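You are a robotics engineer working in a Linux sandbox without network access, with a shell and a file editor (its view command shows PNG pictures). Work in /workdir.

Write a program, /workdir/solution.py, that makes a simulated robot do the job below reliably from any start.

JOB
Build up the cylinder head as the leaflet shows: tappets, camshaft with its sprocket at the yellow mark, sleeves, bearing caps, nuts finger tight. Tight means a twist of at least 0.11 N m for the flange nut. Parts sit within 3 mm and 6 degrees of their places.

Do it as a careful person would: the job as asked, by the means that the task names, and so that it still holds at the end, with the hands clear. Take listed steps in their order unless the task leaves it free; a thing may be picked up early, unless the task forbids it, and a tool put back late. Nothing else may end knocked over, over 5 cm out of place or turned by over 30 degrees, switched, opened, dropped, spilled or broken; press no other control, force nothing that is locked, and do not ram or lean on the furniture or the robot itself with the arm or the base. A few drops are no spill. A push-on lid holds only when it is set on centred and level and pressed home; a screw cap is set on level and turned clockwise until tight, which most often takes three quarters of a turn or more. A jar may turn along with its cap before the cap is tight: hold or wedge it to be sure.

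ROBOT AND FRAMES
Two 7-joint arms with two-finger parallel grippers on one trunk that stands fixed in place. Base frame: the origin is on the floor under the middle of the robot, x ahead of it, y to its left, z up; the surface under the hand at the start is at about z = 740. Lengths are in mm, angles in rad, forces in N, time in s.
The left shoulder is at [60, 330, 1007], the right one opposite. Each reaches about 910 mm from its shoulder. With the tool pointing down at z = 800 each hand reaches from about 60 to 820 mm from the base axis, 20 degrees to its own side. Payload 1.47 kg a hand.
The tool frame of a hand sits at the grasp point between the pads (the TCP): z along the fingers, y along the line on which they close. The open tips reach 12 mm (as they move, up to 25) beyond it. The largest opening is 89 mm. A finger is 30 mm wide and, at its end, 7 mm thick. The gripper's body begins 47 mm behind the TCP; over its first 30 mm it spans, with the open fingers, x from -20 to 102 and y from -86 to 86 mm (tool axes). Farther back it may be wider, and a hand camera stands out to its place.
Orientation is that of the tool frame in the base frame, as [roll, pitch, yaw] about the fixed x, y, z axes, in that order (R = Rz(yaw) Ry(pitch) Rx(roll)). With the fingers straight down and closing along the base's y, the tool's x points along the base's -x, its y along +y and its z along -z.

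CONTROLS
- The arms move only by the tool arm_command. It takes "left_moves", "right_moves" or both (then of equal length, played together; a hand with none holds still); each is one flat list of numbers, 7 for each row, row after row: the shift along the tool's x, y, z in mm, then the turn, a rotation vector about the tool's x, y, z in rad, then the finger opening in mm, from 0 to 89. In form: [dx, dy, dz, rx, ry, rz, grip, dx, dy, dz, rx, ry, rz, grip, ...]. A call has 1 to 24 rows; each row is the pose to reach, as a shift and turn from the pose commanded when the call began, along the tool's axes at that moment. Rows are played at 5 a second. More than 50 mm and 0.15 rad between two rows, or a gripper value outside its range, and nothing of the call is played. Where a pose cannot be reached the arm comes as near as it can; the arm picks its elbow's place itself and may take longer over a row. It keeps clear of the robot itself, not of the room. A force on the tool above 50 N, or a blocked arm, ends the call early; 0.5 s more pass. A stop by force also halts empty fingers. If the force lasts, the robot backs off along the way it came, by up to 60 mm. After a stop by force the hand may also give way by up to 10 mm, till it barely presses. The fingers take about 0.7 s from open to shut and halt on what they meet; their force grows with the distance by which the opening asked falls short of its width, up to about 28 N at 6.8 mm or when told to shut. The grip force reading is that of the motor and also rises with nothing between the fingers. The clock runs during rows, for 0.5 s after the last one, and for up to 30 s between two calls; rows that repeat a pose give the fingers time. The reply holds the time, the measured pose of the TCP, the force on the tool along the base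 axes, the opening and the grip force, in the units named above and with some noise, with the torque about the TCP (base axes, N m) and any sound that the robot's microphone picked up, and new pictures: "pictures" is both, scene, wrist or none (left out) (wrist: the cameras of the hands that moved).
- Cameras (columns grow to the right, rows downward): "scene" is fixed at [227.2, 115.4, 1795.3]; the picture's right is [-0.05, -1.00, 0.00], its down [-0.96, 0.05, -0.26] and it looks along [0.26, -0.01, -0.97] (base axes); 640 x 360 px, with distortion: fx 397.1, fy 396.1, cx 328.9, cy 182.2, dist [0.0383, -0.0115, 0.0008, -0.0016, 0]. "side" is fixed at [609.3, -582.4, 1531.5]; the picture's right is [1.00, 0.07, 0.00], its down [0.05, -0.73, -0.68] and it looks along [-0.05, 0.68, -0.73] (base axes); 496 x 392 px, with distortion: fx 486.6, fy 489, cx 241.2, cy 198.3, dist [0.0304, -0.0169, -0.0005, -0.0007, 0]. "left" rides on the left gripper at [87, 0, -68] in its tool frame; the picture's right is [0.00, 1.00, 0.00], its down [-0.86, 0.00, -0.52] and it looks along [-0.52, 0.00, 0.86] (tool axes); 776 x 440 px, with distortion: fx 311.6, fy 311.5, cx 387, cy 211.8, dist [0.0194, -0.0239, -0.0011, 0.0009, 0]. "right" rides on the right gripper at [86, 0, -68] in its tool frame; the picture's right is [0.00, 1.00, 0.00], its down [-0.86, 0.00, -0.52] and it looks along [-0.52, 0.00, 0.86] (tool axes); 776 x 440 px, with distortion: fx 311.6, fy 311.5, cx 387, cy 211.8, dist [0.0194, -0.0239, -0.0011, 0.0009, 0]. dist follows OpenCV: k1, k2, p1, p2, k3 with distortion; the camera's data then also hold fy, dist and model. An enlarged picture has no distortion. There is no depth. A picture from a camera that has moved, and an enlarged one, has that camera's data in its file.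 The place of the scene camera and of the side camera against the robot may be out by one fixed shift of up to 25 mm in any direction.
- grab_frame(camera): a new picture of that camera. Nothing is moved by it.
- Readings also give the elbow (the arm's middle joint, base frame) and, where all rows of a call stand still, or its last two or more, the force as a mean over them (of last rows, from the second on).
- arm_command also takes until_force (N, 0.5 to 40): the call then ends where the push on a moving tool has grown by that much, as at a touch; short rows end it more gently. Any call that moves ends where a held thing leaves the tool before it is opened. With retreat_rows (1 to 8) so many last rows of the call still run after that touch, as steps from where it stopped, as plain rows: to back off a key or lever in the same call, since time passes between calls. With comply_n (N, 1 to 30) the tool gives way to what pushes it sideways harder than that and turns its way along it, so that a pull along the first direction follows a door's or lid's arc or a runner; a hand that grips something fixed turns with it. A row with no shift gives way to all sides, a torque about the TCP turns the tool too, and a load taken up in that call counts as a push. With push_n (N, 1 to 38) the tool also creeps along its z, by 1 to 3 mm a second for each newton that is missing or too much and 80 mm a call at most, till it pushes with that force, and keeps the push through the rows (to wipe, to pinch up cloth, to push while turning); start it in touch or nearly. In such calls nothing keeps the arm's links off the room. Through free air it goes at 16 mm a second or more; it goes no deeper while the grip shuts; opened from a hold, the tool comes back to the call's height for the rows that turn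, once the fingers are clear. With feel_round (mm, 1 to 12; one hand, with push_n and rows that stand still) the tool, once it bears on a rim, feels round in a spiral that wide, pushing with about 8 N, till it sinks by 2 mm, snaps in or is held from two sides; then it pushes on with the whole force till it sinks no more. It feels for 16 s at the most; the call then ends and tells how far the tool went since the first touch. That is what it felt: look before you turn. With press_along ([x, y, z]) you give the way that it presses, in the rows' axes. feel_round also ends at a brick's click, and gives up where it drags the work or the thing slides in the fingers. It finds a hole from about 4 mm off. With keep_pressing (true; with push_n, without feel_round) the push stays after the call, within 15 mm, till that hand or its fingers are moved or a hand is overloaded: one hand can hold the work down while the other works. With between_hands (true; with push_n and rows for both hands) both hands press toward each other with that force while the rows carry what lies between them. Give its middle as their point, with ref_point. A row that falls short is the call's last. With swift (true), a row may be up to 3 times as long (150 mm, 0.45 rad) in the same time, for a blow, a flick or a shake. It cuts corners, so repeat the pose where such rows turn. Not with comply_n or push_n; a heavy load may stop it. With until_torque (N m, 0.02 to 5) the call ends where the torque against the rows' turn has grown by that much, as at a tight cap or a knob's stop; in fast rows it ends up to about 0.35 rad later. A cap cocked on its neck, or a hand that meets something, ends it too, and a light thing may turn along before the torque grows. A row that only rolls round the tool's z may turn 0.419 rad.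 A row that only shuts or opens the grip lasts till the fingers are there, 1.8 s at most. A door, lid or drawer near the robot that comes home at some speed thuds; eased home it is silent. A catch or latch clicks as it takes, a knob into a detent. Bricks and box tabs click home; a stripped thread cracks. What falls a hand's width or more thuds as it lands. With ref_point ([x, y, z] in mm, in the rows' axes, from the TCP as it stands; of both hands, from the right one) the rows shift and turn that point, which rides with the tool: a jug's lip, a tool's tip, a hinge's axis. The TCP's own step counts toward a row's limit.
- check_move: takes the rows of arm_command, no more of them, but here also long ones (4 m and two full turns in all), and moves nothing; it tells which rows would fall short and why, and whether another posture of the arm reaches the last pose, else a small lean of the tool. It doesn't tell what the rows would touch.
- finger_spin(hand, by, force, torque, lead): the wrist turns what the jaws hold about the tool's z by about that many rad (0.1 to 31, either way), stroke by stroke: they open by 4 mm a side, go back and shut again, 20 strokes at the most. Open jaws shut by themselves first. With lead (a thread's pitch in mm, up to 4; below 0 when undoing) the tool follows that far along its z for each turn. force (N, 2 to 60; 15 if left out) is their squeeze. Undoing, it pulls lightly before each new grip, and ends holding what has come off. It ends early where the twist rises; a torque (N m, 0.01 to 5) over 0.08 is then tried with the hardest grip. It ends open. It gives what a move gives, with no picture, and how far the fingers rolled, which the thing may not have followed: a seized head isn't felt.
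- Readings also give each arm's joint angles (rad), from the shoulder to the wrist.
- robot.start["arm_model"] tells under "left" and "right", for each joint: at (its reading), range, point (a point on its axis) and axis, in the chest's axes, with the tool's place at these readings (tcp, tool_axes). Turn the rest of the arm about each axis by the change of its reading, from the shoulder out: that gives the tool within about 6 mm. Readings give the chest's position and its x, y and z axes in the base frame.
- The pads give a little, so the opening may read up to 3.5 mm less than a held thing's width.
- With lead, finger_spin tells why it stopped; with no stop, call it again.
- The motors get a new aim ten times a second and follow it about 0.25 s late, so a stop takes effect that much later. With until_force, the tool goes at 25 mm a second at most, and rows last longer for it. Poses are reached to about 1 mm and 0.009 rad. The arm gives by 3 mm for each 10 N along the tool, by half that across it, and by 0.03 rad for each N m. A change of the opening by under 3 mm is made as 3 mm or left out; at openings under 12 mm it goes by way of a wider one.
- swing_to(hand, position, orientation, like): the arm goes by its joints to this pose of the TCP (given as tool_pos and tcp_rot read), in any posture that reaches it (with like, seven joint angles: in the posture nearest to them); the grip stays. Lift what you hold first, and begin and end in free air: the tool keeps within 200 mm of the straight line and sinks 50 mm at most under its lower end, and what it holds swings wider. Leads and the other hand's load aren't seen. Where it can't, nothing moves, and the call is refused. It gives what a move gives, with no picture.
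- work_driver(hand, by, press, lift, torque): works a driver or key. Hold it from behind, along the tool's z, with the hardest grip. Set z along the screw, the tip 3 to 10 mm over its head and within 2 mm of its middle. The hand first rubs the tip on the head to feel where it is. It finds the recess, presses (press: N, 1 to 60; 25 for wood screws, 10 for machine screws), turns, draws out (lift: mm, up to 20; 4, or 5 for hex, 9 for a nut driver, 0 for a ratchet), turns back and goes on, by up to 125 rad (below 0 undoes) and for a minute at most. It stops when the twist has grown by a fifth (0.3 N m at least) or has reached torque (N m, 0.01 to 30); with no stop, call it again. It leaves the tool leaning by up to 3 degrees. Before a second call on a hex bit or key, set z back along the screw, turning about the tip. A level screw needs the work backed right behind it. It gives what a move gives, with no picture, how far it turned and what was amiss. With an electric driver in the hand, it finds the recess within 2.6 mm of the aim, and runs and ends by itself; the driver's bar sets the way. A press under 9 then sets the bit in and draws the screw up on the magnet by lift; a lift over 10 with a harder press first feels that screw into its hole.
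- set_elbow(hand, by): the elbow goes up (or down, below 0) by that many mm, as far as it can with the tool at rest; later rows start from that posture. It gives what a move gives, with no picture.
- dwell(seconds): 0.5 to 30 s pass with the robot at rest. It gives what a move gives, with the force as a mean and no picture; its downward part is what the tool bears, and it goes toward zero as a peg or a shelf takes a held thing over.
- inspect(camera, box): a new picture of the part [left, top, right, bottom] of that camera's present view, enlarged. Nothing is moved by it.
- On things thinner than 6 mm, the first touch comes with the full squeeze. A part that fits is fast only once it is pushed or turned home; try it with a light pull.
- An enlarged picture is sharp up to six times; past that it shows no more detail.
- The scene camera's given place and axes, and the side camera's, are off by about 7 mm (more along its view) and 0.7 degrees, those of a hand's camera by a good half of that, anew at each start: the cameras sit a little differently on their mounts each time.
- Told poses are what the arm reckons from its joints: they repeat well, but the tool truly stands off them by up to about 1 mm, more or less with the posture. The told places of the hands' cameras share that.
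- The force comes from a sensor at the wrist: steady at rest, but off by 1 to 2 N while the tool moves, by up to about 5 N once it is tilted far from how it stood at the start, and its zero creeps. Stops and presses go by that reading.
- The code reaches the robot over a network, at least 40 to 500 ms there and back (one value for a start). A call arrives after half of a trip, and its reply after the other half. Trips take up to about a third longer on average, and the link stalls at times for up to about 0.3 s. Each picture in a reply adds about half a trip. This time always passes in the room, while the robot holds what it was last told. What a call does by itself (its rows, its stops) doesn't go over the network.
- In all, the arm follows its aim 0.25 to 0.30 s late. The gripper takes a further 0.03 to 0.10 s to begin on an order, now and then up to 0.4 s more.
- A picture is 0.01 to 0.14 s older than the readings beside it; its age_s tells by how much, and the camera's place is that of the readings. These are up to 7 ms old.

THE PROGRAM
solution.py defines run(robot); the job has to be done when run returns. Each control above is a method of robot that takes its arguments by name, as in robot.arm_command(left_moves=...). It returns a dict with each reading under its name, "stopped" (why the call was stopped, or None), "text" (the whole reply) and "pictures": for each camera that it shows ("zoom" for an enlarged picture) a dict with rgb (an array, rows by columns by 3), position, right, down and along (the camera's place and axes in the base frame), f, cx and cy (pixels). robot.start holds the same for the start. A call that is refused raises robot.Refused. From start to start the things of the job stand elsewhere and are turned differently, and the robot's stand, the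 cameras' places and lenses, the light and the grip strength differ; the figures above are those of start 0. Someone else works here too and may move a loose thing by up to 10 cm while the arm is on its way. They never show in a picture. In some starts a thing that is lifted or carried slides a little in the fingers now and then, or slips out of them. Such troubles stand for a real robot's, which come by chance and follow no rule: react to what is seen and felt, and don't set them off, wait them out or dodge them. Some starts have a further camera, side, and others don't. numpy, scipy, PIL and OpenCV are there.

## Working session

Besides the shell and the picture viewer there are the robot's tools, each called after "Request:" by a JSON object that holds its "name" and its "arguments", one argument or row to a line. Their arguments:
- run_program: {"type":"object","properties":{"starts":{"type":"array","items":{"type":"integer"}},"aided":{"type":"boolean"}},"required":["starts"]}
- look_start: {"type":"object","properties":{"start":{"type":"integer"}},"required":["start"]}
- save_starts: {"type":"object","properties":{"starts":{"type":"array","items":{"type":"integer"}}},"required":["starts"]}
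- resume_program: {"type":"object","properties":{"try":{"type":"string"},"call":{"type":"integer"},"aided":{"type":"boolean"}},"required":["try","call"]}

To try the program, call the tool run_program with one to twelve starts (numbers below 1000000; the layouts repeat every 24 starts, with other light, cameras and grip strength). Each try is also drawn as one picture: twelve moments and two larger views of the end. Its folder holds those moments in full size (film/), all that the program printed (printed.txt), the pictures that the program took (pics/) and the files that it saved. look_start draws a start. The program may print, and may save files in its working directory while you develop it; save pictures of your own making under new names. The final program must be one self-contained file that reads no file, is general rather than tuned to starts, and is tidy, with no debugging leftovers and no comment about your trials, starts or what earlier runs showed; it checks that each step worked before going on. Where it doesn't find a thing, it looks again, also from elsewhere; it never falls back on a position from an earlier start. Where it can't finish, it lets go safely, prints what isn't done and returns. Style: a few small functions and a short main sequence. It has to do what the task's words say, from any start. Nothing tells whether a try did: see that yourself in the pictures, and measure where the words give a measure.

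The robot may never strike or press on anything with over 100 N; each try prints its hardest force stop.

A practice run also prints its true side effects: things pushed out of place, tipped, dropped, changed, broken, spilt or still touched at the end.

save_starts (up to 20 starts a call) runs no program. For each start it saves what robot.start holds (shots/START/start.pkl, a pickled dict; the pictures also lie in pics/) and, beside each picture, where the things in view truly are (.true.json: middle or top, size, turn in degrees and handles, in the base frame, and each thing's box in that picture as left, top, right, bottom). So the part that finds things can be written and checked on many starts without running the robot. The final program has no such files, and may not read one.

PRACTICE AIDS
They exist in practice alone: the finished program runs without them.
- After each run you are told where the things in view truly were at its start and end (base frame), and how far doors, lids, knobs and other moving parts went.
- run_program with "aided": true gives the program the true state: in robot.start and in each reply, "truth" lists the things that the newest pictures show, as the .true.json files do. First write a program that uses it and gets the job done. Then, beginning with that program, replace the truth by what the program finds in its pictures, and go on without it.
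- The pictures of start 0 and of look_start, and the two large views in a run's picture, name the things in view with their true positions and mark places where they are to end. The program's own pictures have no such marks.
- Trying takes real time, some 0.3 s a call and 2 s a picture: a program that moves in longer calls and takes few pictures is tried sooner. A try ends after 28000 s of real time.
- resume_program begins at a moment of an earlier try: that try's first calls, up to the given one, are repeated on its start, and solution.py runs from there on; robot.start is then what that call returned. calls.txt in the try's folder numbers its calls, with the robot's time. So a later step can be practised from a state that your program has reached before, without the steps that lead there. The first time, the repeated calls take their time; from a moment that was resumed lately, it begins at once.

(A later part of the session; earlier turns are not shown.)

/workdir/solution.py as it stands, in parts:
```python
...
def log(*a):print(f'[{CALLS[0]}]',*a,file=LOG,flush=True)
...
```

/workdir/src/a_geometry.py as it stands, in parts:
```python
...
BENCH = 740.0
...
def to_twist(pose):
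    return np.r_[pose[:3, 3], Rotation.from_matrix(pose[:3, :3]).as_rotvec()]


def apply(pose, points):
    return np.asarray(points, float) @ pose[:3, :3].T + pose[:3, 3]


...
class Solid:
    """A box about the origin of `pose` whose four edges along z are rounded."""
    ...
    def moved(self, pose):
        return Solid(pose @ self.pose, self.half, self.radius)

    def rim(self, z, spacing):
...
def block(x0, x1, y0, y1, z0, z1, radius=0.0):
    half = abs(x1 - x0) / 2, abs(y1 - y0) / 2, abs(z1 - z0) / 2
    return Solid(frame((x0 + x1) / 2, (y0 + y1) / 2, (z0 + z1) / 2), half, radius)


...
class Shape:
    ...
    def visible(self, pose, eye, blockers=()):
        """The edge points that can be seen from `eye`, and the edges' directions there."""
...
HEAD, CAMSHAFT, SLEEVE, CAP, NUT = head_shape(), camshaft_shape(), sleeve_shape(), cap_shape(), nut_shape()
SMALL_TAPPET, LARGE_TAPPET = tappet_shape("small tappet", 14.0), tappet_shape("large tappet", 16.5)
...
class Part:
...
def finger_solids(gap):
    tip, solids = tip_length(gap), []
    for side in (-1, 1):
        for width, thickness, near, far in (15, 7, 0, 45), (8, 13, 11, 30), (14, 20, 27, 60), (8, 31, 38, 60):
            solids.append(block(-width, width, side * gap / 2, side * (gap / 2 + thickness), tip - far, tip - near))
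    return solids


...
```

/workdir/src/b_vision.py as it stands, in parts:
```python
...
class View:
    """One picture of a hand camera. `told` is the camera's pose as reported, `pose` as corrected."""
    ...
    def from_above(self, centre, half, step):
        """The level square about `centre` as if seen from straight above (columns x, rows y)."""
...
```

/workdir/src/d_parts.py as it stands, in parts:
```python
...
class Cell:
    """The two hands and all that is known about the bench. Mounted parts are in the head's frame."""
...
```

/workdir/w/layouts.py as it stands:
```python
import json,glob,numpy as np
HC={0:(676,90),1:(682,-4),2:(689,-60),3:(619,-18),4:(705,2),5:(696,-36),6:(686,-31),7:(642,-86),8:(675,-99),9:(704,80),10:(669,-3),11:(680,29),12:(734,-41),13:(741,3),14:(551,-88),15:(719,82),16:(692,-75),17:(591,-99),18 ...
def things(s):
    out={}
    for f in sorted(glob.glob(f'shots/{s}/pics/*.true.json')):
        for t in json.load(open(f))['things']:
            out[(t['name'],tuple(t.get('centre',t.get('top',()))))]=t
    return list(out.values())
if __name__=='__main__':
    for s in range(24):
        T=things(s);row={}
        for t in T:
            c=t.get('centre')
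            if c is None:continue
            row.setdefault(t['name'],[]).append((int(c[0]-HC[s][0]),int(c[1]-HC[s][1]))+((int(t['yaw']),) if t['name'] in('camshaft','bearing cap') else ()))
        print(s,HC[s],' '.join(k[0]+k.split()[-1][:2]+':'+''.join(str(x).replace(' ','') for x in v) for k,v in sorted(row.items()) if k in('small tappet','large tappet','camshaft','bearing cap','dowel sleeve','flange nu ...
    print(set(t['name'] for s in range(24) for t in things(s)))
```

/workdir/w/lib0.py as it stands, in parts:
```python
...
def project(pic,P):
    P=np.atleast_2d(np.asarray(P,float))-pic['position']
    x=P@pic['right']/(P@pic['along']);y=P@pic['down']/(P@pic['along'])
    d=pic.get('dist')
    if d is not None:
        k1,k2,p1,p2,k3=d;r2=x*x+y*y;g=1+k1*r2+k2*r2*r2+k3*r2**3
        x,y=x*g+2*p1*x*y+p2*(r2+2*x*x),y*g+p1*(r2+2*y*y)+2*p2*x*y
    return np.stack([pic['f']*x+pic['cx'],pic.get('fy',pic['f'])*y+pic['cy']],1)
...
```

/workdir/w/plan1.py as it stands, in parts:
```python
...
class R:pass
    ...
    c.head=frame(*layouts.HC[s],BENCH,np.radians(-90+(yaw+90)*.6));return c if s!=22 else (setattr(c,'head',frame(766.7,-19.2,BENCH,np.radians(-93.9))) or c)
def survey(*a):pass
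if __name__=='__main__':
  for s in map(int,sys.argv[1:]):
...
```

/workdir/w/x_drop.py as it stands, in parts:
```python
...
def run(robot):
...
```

Request:
{"name": "run_program", "arguments": {
  "starts": [9,13,15,16,17,19,23,3],
  "aided": true
}}

```text
start 9: the program ran to its end; ended at 537 s after 276 calls; force stops 0; side effects: tappet0 on the floor; tappet3 was dropped, not set down; tappet0 was dropped, not set down; tappet4 was dropped, not set down; tappet5 was dropped, not set down; camshaft was dropped, not set down; picture: runs/029_start9/film.png
truly, at the start (base frame, mm): small tappet middle [507.0, 179.0, 754.0], turned -51.0 degrees; large tappet middle [506.0, 33.0, 754.0], turned -91.0 degrees; large tappet middle [480.0, -27.0, 754.0], turned -30.0 degrees; small tappet middle [450.0, 139.0, 754.0], turned 90.0 degrees; small tappet middle [453.0, 63.0, 754.0], turned 5.0 degrees; large tappet middle [532.0, -86.0, 754.0], turned -81.0 degrees; camshaft middle [600.0, -28.0, 774.0], turned -84.0 degrees; dowel sleeve middle [517.0, 361.0, 748.0], turned 124.0 degrees; bearing cap middle [586.0, 334.0, 750.0], turned 155.0 degrees; dowel sleeve middle [540.0, 226.0, 748.0], turned -111.0 degrees; bearing cap middle [703.0, 314.0, 750.0], turned 14.0 degrees; flange nut middle [672.0, -135.0, 746.0], turned 86.0 degrees; flange nut middle [817.0, -105.0, 746.0], turned 44.0 degrees; flange nut middle [688.0, -218.0, 746.0], turned 8.0 degrees; flange nut middle [803.0, -217.0, 746.0], turned -61.0 degrees; camshaft rest middle [598.0, -13.0, 757.0], turned -84.0 degrees
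truly, at the end (base frame, mm): small tappet middle [-477.0, 67.0, 14.0], turned -172.0 degrees; large tappet middle [452.0, 32.0, 757.0], turned -74.0 degrees; large tappet middle [478.0, -28.0, 754.0], turned -28.0 degrees; small tappet middle [538.0, 135.0, 754.0], turned 180.0 degrees; small tappet middle [494.0, 0.0, 754.0], turned -45.0 degrees; large tappet middle [440.0, 193.0, 757.0], turned -115.0 degrees; camshaft middle [590.0, -30.0, 774.0], turned -88.0 degrees; dowel sleeve middle [517.0, 361.0, 748.0], turned 124.0 degrees; bearing cap middle [586.0, 334.0, 750.0], turned 155.0 degrees; dowel sleeve middle [540.0, 226.0, 748.0], turned -111.0 degrees; bearing cap middle [703.0, 314.0, 750.0], turned 14.0 degrees; flange nut middle [672.0, -135.0, 746.0], turned 86.0 degrees; flange nut middle [817.0, -105.0, 746.0], turned 44.0 degrees; flange nut middle [688.0, -218.0, 746.0], turned 8.0 degrees; flange nut middle [803.0, -217.0, 746.0], turned -61.0 degrees; camshaft rest middle [591.0, -15.0, 757.0], turned -88.0 degrees
TROUBLE 107 pick the large tappet is no longer where it was
TROUBLE 134 pick a part has been moved
TROUBLE 162 pick the fingers met something above the large tappet
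TROUBLE 177 pick the fingers met something above the large tappet
TROUBLE 192 pick the fingers met something above the large tappet
LANDED small tappet [  57. -217.   14.] 90
LANDED large tappet [  20. -255.   17.] 90
LANDED small tappet [ -73. -158.   14.] 180
LANDED large tappet [-141. -249.   17.] 90
LANDED camshaft [  97. -125.   34.] 56
real 665 s

start 13: the program ran to its end; ended at 475 s after 247 calls; force stops 0; side effects: tappet0 was dropped, not set down; tappet5 was dropped, not set down; tappet4 was dropped, not set down; picture: runs/029_start13/film.png
truly, at the start (base frame, mm): small tappet middle [599.0, 181.0, 754.0], turned 154.0 degrees; large tappet middle [486.0, -45.0, 754.0], turned -171.0 degrees; large tappet middle [615.0, -233.0, 754.0], turned -1.0 degrees; small tappet middle [485.0, 169.0, 754.0], turned -99.0 degrees; small tappet middle [543.0, 34.0, 754.0], turned -70.0 degrees; large tappet middle [498.0, -180.0, 754.0], turned -95.0 degrees; camshaft middle [612.0, -8.0, 774.0], turned -93.0 degrees; dowel sleeve middle [635.0, 288.0, 748.0], turned 72.0 degrees; bearing cap middle [729.0, 273.0, 750.0], turned -102.0 degrees; dowel sleeve middle [575.0, 247.0, 748.0], turned 174.0 degrees; bearing cap middle [768.0, 220.0, 750.0], turned -103.0 degrees; flange nut middle [667.0, -224.0, 746.0], turned 170.0 degrees; flange nut middle [739.0, -211.0, 746.0], turned -30.0 degrees; flange nut middle [539.0, -255.0, 746.0], turned 30.0 degrees; flange nut middle [742.0, -263.0, 746.0], turned -6.0 degrees; plug boot middle [482.0, -392.0, 749.0], turned 177.0 degrees
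truly, at the end (base frame, mm): small tappet middle [667.0, 71.0, 754.0], turned -176.0 degrees; large tappet middle [526.0, -55.0, 754.0], turned -160.0 degrees; large tappet middle [776.0, -6.0, 815.0], turned 0.0 degrees; small tappet middle [717.0, 227.0, 754.0], turned 124.0 degrees; small tappet middle [661.0, 33.0, 754.0], turned -35.0 degrees; large tappet middle [501.0, -274.0, 754.0], turned 102.0 degrees; camshaft middle [684.0, -20.0, 822.0], turned -134.0 degrees; dowel sleeve middle [635.0, 288.0, 748.0], turned 72.0 degrees; bearing cap middle [729.0, 273.0, 750.0], turned -102.0 degrees; dowel sleeve middle [575.0, 247.0, 748.0], turned 174.0 degrees; bearing cap middle [769.0, 221.0, 751.0], turned -105.0 degrees; flange nut middle [667.0, -224.0, 746.0], turned 170.0 degrees; flange nut middle [739.0, -211.0, 746.0], turned -30.0 degrees; flange nut middle [539.0, -255.0, 746.0], turned 30.0 degrees; flange nut middle [742.0, -263.0, 746.0], turned -6.0 degrees; camshaft rest middle [598.0, 75.0, 757.0], turned -106.0 degrees
LANDED large tappet [ 292. -226.   14.] 180
LANDED large tappet [  72. -214.   14.] 0
LANDED large tappet [ 9. 33. 75.] 90
LANDED small tappet [-24. -84.  14.] 0
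LANDED small tappet [-62. -81.  14.] 90
LANDED small tappet [-221.  -40.   14.] 180
TROUBLE 209 pick a part has been moved
LANDED camshaft [ 28. -58.  82.] 72
real 576 s

start 15: the program ran to its end; ended at 431 s after 215 calls; force stops 0; side effects: tappet0 on the floor; cam rest on the floor; camshaft on the floor; tappet1 was dropped, not set down; tappet0 was dropped, not set down; camshaft was dropped, not set down; picture: runs/029_start15/film.png
truly, at the start (base frame, mm): small tappet middle [497.0, 257.0, 754.0], turned -164.0 degrees; large tappet middle [492.0, 40.0, 754.0], turned -84.0 degrees; large tappet middle [542.0, -148.0, 754.0], turned -108.0 degrees; small tappet middle [492.0, 203.0, 754.0], turned 166.0 degrees; small tappet middle [495.0, -36.0, 754.0], turned -91.0 degrees; large tappet middle [504.0, -88.0, 754.0], turned -67.0 degrees; camshaft middle [591.0, 65.0, 774.0], turned -94.0 degrees; dowel sleeve middle [539.0, 249.0, 748.0], turned -3.0 degrees; bearing cap middle [648.0, 337.0, 750.0], turned -86.0 degrees; dowel sleeve middle [586.0, 284.0, 748.0], turned -129.0 degrees; bearing cap middle [736.0, 317.0, 750.0], turned 38.0 degrees; flange nut middle [608.0, -149.0, 746.0], turned -109.0 degrees; flange nut middle [664.0, -112.0, 746.0], turned -142.0 degrees; flange nut middle [710.0, -238.0, 746.0], turned -66.0 degrees; flange nut middle [820.0, -105.0, 746.0], turned -93.0 degrees; plug boot middle [522.0, -345.0, 749.0], turned -176.0 degrees
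truly, at the end (base frame, mm): small tappet middle [402.0, 368.0, 14.0], turned 161.0 degrees; large tappet middle [-126.0, -165.0, 62.0], turned 175.0 degrees; large tappet middle [653.0, -65.0, 757.0], turned -20.0 degrees; small tappet middle [730.0, 3.0, 825.0], turned 110.0 degrees; small tappet middle [691.0, 94.0, 812.0], turned -168.0 degrees; large tappet middle [581.0, -126.0, 754.0], turned -72.0 degrees; camshaft middle [361.0, -558.0, 21.0], turned 17.0 degrees; dowel sleeve middle [539.0, 249.0, 748.0], turned -3.0 degrees; bearing cap middle [648.0, 337.0, 750.0], turned -86.0 degrees; dowel sleeve middle [586.0, 284.0, 748.0], turned -129.0 degrees; bearing cap middle [736.0, 317.0, 750.0], turned 38.0 degrees; flange nut middle [608.0, -149.0, 746.0], turned -109.0 degrees; flange nut middle [664.0, -112.0, 746.0], turned -142.0 degrees; flange nut middle [710.0, -238.0, 746.0], turned -66.0 degrees; flange nut middle [820.0, -105.0, 746.0], turned -93.0 degrees; plug boot middle [650.0, -335.0, 749.0], turned -176.0 degrees
LANDED large tappet [ 197. -160.   14.] 0
LANDED large tappet [ 123. -117.   17.] 90
LANDED small tappet [79. -2. 85.] 61
LANDED small tappet [-14. -34.  72.] 90
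LANDED large tappet [142. -83.  17.] 90
real 578 s

start 16: the program ran to its end; ended at 415 s after 231 calls; force stops 0; side effects: tappet4 on the floor; camshaft on the floor; tappet2 was dropped, not set down; camshaft was dropped, not set down; tappet3 was dropped, not set down; tappet0 was dropped, not set down; picture: runs/029_start16/film.png
truly, at the start (base frame, mm): small tappet middle [501.0, 152.0, 754.0], turned 16.0 degrees; large tappet middle [482.0, -151.0, 754.0], turned 47.0 degrees; large tappet middle [449.0, -90.0, 754.0], turned -2.0 degrees; small tappet middle [499.0, 68.0, 754.0], turned -67.0 degrees; small tappet middle [432.0, -28.0, 754.0], turned 106.0 degrees; large tappet middle [474.0, -287.0, 754.0], turned -114.0 degrees; camshaft middle [555.0, -79.0, 774.0], turned -94.0 degrees; dowel sleeve middle [564.0, 176.0, 748.0], turned -109.0 degrees; bearing cap middle [624.0, 247.0, 750.0], turned 50.0 degrees; dowel sleeve middle [626.0, 190.0, 748.0], turned -81.0 degrees; bearing cap middle [714.0, 164.0, 750.0], turned -54.0 degrees; flange nut middle [645.0, -281.0, 746.0], turned -70.0 degrees; flange nut middle [694.0, -283.0, 746.0], turned 122.0 degrees; flange nut middle [603.0, -267.0, 746.0], turned -151.0 degrees; flange nut middle [566.0, -400.0, 746.0], turned -91.0 degrees; camshaft rest middle [555.0, -63.0, 757.0], turned -94.0 degrees
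truly, at the end (base frame, mm): small tappet middle [575.0, 134.0, 754.0], turned -65.0 degrees; large tappet middle [609.0, -44.0, 754.0], turned -139.0 degrees; large tappet middle [515.0, -43.0, 756.0], turned -4.0 degrees; small tappet middle [604.0, -143.0, 754.0], turned -29.0 degrees; small tappet middle [-212.0, 1292.0, 14.0], turned 110.0 degrees; large tappet middle [474.0, -287.0, 754.0], turned -114.0 degrees; camshaft middle [226.0, 161.0, 20.0], turned 104.0 degrees; dowel sleeve middle [564.0, 176.0, 748.0], turned -109.0 degrees; bearing cap middle [624.0, 247.0, 750.0], turned 50.0 degrees; dowel sleeve middle [626.0, 190.0, 748.0], turned -81.0 degrees; bearing cap middle [714.0, 164.0, 750.0], turned -54.0 degrees; flange nut middle [645.0, -281.0, 746.0], turned -70.0 degrees; flange nut middle [694.0, -283.0, 746.0], turned 122.0 degrees; flange nut middle [603.0, -267.0, 746.0], turned -151.0 degrees; flange nut middle [566.0, -400.0, 746.0], turned -91.0 degrees; camshaft rest middle [556.0, -63.0, 757.0], turned -94.0 degrees
TROUBLE 121 pick a part has been moved
LANDED small tappet [ 77. -86.  15.] 90
LANDED large tappet [-22. -88.  15.] 0
LANDED large tappet [ -16. -224.   18.] 90
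LANDED small tappet [-198. -134.   15.] 90
LANDED large tappet [ -17. -182.   17.] 90
real 563 s

start 17: the program ran to its end; ended at 400 s after 233 calls; force stops 0; side effects: tappet3 on the floor; tappet2 was dropped, not set down; tappet4 was dropped, not set down; tappet3 was dropped, not set down; camshaft was dropped, not set down; tappet5 was dropped, not set down; picture: runs/029_start17/film.png
truly, at the start (base frame, mm): small tappet middle [345.0, 59.0, 754.0], turned -29.0 degrees; large tappet middle [349.0, -143.0, 754.0], turned -14.0 degrees; large tappet middle [340.0, -215.0, 754.0], turned -67.0 degrees; small tappet middle [326.0, -18.0, 754.0], turned -78.0 degrees; small tappet middle [347.0, -88.0, 754.0], turned -95.0 degrees; large tappet middle [501.0, -355.0, 754.0], turned -57.0 degrees; camshaft middle [432.0, -74.0, 774.0], turned -82.0 degrees; dowel sleeve middle [490.0, 197.0, 748.0], turned 136.0 degrees; bearing cap middle [654.0, 136.0, 750.0], turned 106.0 degrees; dowel sleeve middle [516.0, 162.0, 748.0], turned 165.0 degrees; bearing cap middle [556.0, 129.0, 750.0], turned 9.0 degrees; flange nut middle [565.0, -305.0, 746.0], turned 142.0 degrees; flange nut middle [699.0, -180.0, 746.0], turned -157.0 degrees; flange nut middle [610.0, -415.0, 746.0], turned -88.0 degrees; flange nut middle [703.0, -295.0, 746.0], turned -104.0 degrees; camshaft rest middle [429.0, -58.0, 757.0], turned -82.0 degrees
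truly, at the end (base frame, mm): small tappet middle [561.0, -113.0, 812.0], turned -13.0 degrees; large tappet middle [353.0, -199.0, 757.0], turned 1.0 degrees; large tappet middle [506.0, -198.0, 754.0], turned 92.0 degrees; small tappet middle [-51.0, -269.0, 14.0], turned 23.0 degrees; small tappet middle [370.0, -79.0, 754.0], turned -107.0 degrees; large tappet middle [492.0, -230.0, 754.0], turned -63.0 degrees; camshaft middle [495.0, -88.0, 774.0], turned -89.0 degrees; dowel sleeve middle [490.0, 197.0, 748.0], turned 136.0 degrees; bearing cap middle [654.0, 136.0, 750.0], turned 106.0 degrees; dowel sleeve middle [516.0, 162.0, 748.0], turned 165.0 degrees; bearing cap middle [556.0, 129.0, 750.0], turned 9.0 degrees; flange nut middle [565.0, -305.0, 746.0], turned 142.0 degrees; flange nut middle [699.0, -180.0, 746.0], turned -157.0 degrees; flange nut middle [610.0, -415.0, 746.0], turned -88.0 degrees; flange nut middle [703.0, -295.0, 746.0], turned -104.0 degrees; camshaft rest middle [428.0, -58.0, 757.0], turned -82.0 degrees
TROUBLE 120 pick the fingers missed the small tappet
LANDED large tappet [ 125. -108.   14.] 0
LANDED large tappet [  87. -245.   17.] 90
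LANDED large tappet [ 95. -93.  14.] 0
LANDED small tappet [ 13. -33.  72.] 0
LANDED small tappet [ -32. -222.   14.] 90
LANDED camshaft [-15. -97.  34.] 163
real 554 s

start 19: the program ran to its end; ended at 462 s after 246 calls; force stops 0; side effects: tappet1 on the floor; picture: runs/029_start19/film.png
truly, at the start (base frame, mm): small tappet middle [503.0, 54.0, 754.0], turned -9.0 degrees; large tappet middle [414.0, -147.0, 754.0], turned 107.0 degrees; large tappet middle [412.0, -231.0, 754.0], turned -102.0 degrees; small tappet middle [415.0, -4.0, 754.0], turned 120.0 degrees; small tappet middle [430.0, -58.0, 754.0], turned -106.0 degrees; large tappet middle [411.0, -384.0, 754.0], turned -37.0 degrees; camshaft middle [517.0, -136.0, 774.0], turned -95.0 degrees; dowel sleeve middle [439.0, 154.0, 748.0], turned -108.0 degrees; bearing cap middle [680.0, 149.0, 750.0], turned -43.0 degrees; dowel sleeve middle [557.0, 37.0, 748.0], turned -108.0 degrees; bearing cap middle [626.0, 86.0, 750.0], turned -104.0 degrees; flange nut middle [493.0, -338.0, 746.0], turned -120.0 degrees; flange nut middle [676.0, -331.0, 746.0], turned -114.0 degrees; flange nut middle [580.0, -363.0, 746.0], turned -172.0 degrees; flange nut middle [635.0, -347.0, 746.0], turned 141.0 degrees; camshaft rest middle [518.0, -120.0, 757.0], turned -95.0 degrees
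truly, at the end (base frame, mm): small tappet middle [567.0, -75.0, 754.0], turned -73.0 degrees; large tappet middle [1232.0, -136.0, 17.0], turned 0.0 degrees; large tappet middle [430.0, -253.0, 757.0], turned -139.0 degrees; small tappet middle [632.0, -14.0, 812.0], turned 70.0 degrees; small tappet middle [649.0, -210.0, 826.0], turned 16.0 degrees; large tappet middle [432.0, -405.0, 754.0], turned -38.0 degrees; camshaft middle [479.0, -126.0, 761.0], turned -93.0 degrees; dowel sleeve middle [439.0, 154.0, 748.0], turned -108.0 degrees; bearing cap middle [680.0, 149.0, 750.0], turned -43.0 degrees; dowel sleeve middle [557.0, 37.0, 748.0], turned -108.0 degrees; bearing cap middle [626.0, 86.0, 750.0], turned -104.0 degrees; flange nut middle [493.0, -338.0, 746.0], turned -120.0 degrees; flange nut middle [676.0, -331.0, 746.0], turned -114.0 degrees; flange nut middle [580.0, -363.0, 746.0], turned -172.0 degrees; flange nut middle [635.0, -347.0, 746.0], turned 141.0 degrees; camshaft rest middle [406.0, -109.0, 757.0], turned -134.0 degrees
LANDED large tappet [ 298. -201.   14.] 0
LANDED large tappet [ 147. -215.   17.] 90
LANDED small tappet [86. -1. 86.] 118
LANDED large tappet [  84. -275.   17.] 90
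LANDED small tappet [-39. -96.  14.] 180
LANDED small tappet [-104.  -34.   72.] 90
LANDED camshaft [  16. -177.   21.] 60
LANDED small tappet [-42. -94.  14.] 180
LANDED small tappet [-108.  -34.   72.] 90
real 583 s

start 23: the program ran to its end; ended at 444 s after 240 calls; force stops 0; side effects: tappet4 on the floor; tappet0 was dropped, not set down; tappet3 was dropped, not set down; tappet5 was dropped, not set down; camshaft was dropped, not set down; tappet4 was dropped, not set down; picture: runs/029_start23/film.png
truly, at the start (base frame, mm): small tappet middle [475.0, 87.0, 754.0], turned 33.0 degrees; large tappet middle [435.0, -139.0, 754.0], turned -94.0 degrees; large tappet middle [430.0, -192.0, 754.0], turned -94.0 degrees; small tappet middle [442.0, 163.0, 754.0], turned 2.0 degrees; small tappet middle [458.0, 7.0, 754.0], turned 82.0 degrees; large tappet middle [446.0, -348.0, 754.0], turned -85.0 degrees; camshaft middle [532.0, -109.0, 774.0], turned -90.0 degrees; dowel sleeve middle [575.0, 75.0, 748.0], turned -87.0 degrees; bearing cap middle [631.0, 170.0, 750.0], turned -82.0 degrees; dowel sleeve middle [532.0, 89.0, 748.0], turned -71.0 degrees; bearing cap middle [610.0, 123.0, 750.0], turned -82.0 degrees; flange nut middle [577.0, -293.0, 746.0], turned -178.0 degrees; flange nut middle [656.0, -310.0, 746.0], turned 54.0 degrees; flange nut middle [531.0, -342.0, 746.0], turned 37.0 degrees; flange nut middle [602.0, -399.0, 746.0], turned 126.0 degrees; camshaft rest middle [531.0, -93.0, 757.0], turned -90.0 degrees
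truly, at the end (base frame, mm): small tappet middle [548.0, 73.0, 754.0], turned 46.0 degrees; large tappet middle [637.0, -102.0, 815.0], turned -14.0 degrees; large tappet middle [468.0, -211.0, 757.0], turned -114.0 degrees; small tappet middle [495.0, 228.0, 754.0], turned -38.0 degrees; small tappet middle [-272.0, 602.0, 14.0], turned 8.0 degrees; large tappet middle [530.0, -296.0, 757.0], turned 146.0 degrees; camshaft middle [473.0, -78.0, 783.0], turned -124.0 degrees; dowel sleeve middle [575.0, 75.0, 748.0], turned -87.0 degrees; bearing cap middle [631.0, 170.0, 750.0], turned -82.0 degrees; dowel sleeve middle [532.0, 89.0, 748.0], turned -71.0 degrees; bearing cap middle [610.0, 123.0, 750.0], turned -82.0 degrees; flange nut middle [575.0, -291.0, 746.0], turned 178.0 degrees; flange nut middle [656.0, -310.0, 746.0], turned 54.0 degrees; flange nut middle [531.0, -342.0, 746.0], turned 37.0 degrees; flange nut middle [602.0, -399.0, 746.0], turned 126.0 degrees; camshaft rest middle [480.0, -88.0, 757.0], turned -110.0 degrees
TROUBLE 128 pick a part has been moved
LANDED large tappet [ 203. -144.   18.] 90
LANDED large tappet [ 118. -205.   18.] 90
LANDED large tappet [ 10. -35.  76.] 90
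LANDED small tappet [-116. -163.   15.] 90
LANDED small tappet [-165. -123.   15.] 90
LANDED small tappet [-321. -174.   15.] 180
LANDED camshaft [ -15. -199.   44.] 128
real 580 s

start 3: the program ran to its end; ended at 507 s after 261 calls; force stops 0; side effects: tappet4 on the floor; camshaft was dropped, not set down; tappet2 was dropped, not set down; tappet3 was dropped, not set down; tappet1 was dropped, not set down; picture: runs/029_start3/film.png
truly, at the start (base frame, mm): small tappet middle [418.0, 199.0, 754.0], turned 176.0 degrees; large tappet middle [383.0, -56.0, 754.0], turned -93.0 degrees; large tappet middle [395.0, -120.0, 754.0], turned -94.0 degrees; small tappet middle [420.0, 142.0, 754.0], turned -103.0 degrees; small tappet middle [387.0, 28.0, 754.0], turned 73.0 degrees; large tappet middle [370.0, -208.0, 754.0], turned -116.0 degrees; camshaft middle [488.0, -43.0, 774.0], turned -97.0 degrees; dowel sleeve middle [443.0, 272.0, 748.0], turned -118.0 degrees; bearing cap middle [746.0, 221.0, 750.0], turned 162.0 degrees; dowel sleeve middle [477.0, 238.0, 748.0], turned -125.0 degrees; bearing cap middle [593.0, 222.0, 750.0], turned -87.0 degrees; flange nut middle [572.0, -224.0, 746.0], turned -64.0 degrees; flange nut middle [705.0, -224.0, 746.0], turned 36.0 degrees; flange nut middle [612.0, -304.0, 746.0], turned 17.0 degrees; flange nut middle [476.0, -307.0, 746.0], turned -168.0 degrees; camshaft rest middle [490.0, -27.0, 757.0], turned -97.0 degrees
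truly, at the end (base frame, mm): small tappet middle [418.0, 199.0, 754.0], turned 176.0 degrees; large tappet middle [421.0, 18.0, 754.0], turned 140.0 degrees; large tappet middle [446.0, -129.0, 757.0], turned 162.0 degrees; small tappet middle [413.0, 68.0, 754.0], turned 10.0 degrees; small tappet middle [459.0, 116.0, 14.0], turned 54.0 degrees; large tappet middle [365.0, -225.0, 754.0], turned -127.0 degrees; camshaft middle [491.0, -35.0, 778.0], turned -101.0 degrees; dowel sleeve middle [443.0, 272.0, 748.0], turned -118.0 degrees; bearing cap middle [746.0, 221.0, 750.0], turned 162.0 degrees; dowel sleeve middle [477.0, 238.0, 748.0], turned -125.0 degrees; bearing cap middle [593.0, 222.0, 750.0], turned -87.0 degrees; flange nut middle [572.0, -224.0, 746.0], turned -64.0 degrees; flange nut middle [705.0, -224.0, 746.0], turned 36.0 degrees; flange nut middle [612.0, -304.0, 746.0], turned 17.0 degrees; flange nut middle [476.0, -307.0, 746.0], turned -168.0 degrees; camshaft rest middle [491.0, -37.0, 757.0], turned -101.0 degrees
TROUBLE 107 pick a part has been moved
TROUBLE 133 pick a part has been moved
LANDED large tappet [ 216. -246.   14.] 0
LANDED large tappet [ 117. -169.   17.] 90
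LANDED large tappet [ -29. -200.   14.] 0
LANDED small tappet [ -95. -153.   14.] 90
TROUBLE 214 pick a part has been moved
LANDED camshaft [  21. -128.   38.] 116
LANDED small tappet [ -79. -210.   14.] 90
real 642 s
```

```bash
cd /workdir
cat > w/dd.py <<'E'
import sys;exec(open('/workdir/w/plan1.py').read().split("if __name__")[0].replace('def survey(*a):pass',''))
DEBUG=lambda *a:0
SH={s.name:s for s in(SMALL_TAPPET,LARGE_TAPPET,SLEEVE,CAP,NUT,CAMSHAFT)}
def load(run):return pickle.load(open(f'/workdir/runs/{run}/data.pkl','rb'))
def rgb(d):return cv2.imdecode(d['png'],1)
def view(d):
    v=View(dict(d['pic'],rgb=rgb(d)),d['corr']);v.fingers=[s.moved(d['tool']) for s in finger_solids(d['gap'])];v.raw=rgb(d);return v
def cell_of(run,st):
    r=R();r.start=pickle.load(open(f'shots/{int(run.split("start")[1])%24}/start.pkl','rb'));c=Cell(r);c.head=st['head']
    c.loose=[Part(SH[n],p) for n,p in st['loose']];c.mounted=[Part(SH[n],p) for n,p in st['mounted']];c.rest=[Solid(*s) for s in st['rest']];c.free_places=st['free']
    for h in c.hands:h.head=c.head
    return c
def dots(im,v,pts,col=(0,255,0),k=1):
    for u in v.project(pts):
        if abs(u).max()<3000:cv2.circle(im,(int((u[0]*k+(k-1)/2)*16),int((u[1]*k+(k-1)/2)*16)),14,col,-1,cv2.LINE_AA,4)
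    return im
def mont(ims,cols,f='w/a.png'):
    ims=list(ims);ims+=[ims[0]*0]*(-len(ims)%cols);cv2.imwrite(f,np.vstack([np.hstack(ims[i:i+cols]) for i in range(0,len(ims),cols)]))
RUNS=[f'029_start{s}' for s in(9,13,15,16,17,19,23,3)]
E
cat > w/d1.py <<'E'
exec(open('w/dd.py').read())
ims=[]
for r in RUNS:
    D=[d for d in load(r) if d['kind']=='close' and d['target']['centre'][2]>790 and d['target']['name']!='camshaft']
    for d in D[:4:2]:
        v=view(d);im=rgb(d)[:,:,::-1].copy();dots(im,v,HEAD.visible(d['head'],v.eye)[0]);dots(im,v,apply(d['head'],block(-142,142,-51.5,51.5,6,66).rim(30,2)[:,:3]),(0,0,255));ims.append(im[:,130:650])
mont(ims[:6],3)
E
python3 w/d1.py
```

```text
(no output)
```

View /workdir/w/a.png

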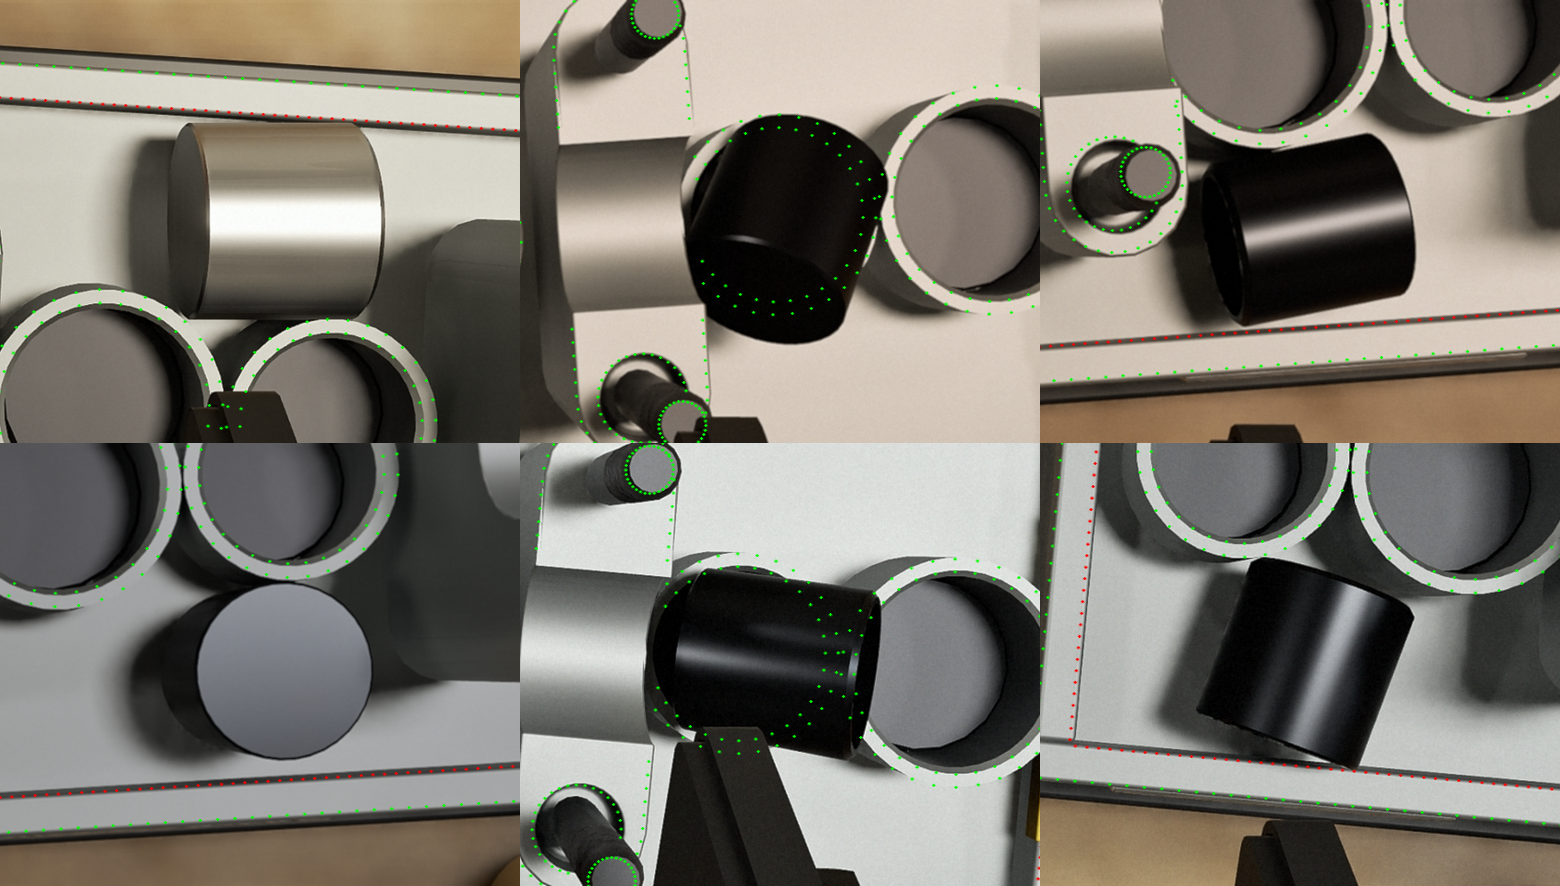

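```bash
cd /workdir && cat > w/d2.py <<'E'
exec(open('w/dd.py').read())
ims=[]
for r in sys.argv[1:]:
    D=load(r);ref={d['n']:d for d in D if d['kind']=='ref'}
    for d in [d for d in D if d['kind']=='now']:
        v,e=view(d),view(ref[d['n']]);print(r,d['n'],to_twist(inv(e.pose)@v.pose)*[1,1,1,57,57,57],np.median(v.rgb/(e.rgb+1e-3)).round(3))
        centre=np.r_[v.eye[:2],BENCH+10];new,valid,ticks=v.from_above(centre,285,1.5);old,ov,_=e.from_above(centre,285,1.5)
        def tones(x):l=np.log(x+20);return np.dstack([l.mean(2),1.5*(l[...,0]-l[...,2])])
        a,b=tones(new),tones(old)
        ch=np.maximum(a-cv2.dilate(b,None),cv2.erode(b,None)-a).max(2)*(valid&ov)
        im=(new[...,::-1]*.6).astype(np.uint8);im[ch>.15]=(255,100,0);im[ch>.3]=(0,0,255);ims.append(im)
mont(ims,4)
E
python3 w/d2.py 029_start13 029_start15 029_start23
```

```text
029_start13 0 [-1.   0.6  0.3  0.2 -0.  -0. ] 0.972
029_start13 1 [-0.6 -0.3 -0.   0.  -0.4 -0.3] 0.987
029_start13 2 [ 1.5 -1.4  0.2  0.3 -0.2  0.3] 0.975
029_start13 3 [ 0.9 -1.3 -0.8  0.1  0.4  0.1] 1.063
029_start15 0 [-0.4 -0.2  0.5 -0.1 -0.2 -0.1] 0.99
029_start15 1 [-1.9  0.  -2.1  0.1  0.3 -0.5] 0.988
029_start15 2 [ 0.6 -0.7 -1.4 -0.4 -0.2  0.2] 1.112
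029_start15 3 [-0.6  0.3  0.1  0.1  0.2  0.3] 1.0
029_start23 0 [-1.6 -1.8  1.6 -0.3 -0.  -0.4] 1.013
029_start23 1 [-0.8 -0.3 -1.   0.2 -0.  -0.4] 1.146
029_start23 2 [1.6 0.3 2.1 0.1 0.3 0.6] 0.984
029_start23 3 [-1.1 -0.9  2.1 -0.4  0.3  0.1] 1.044
```

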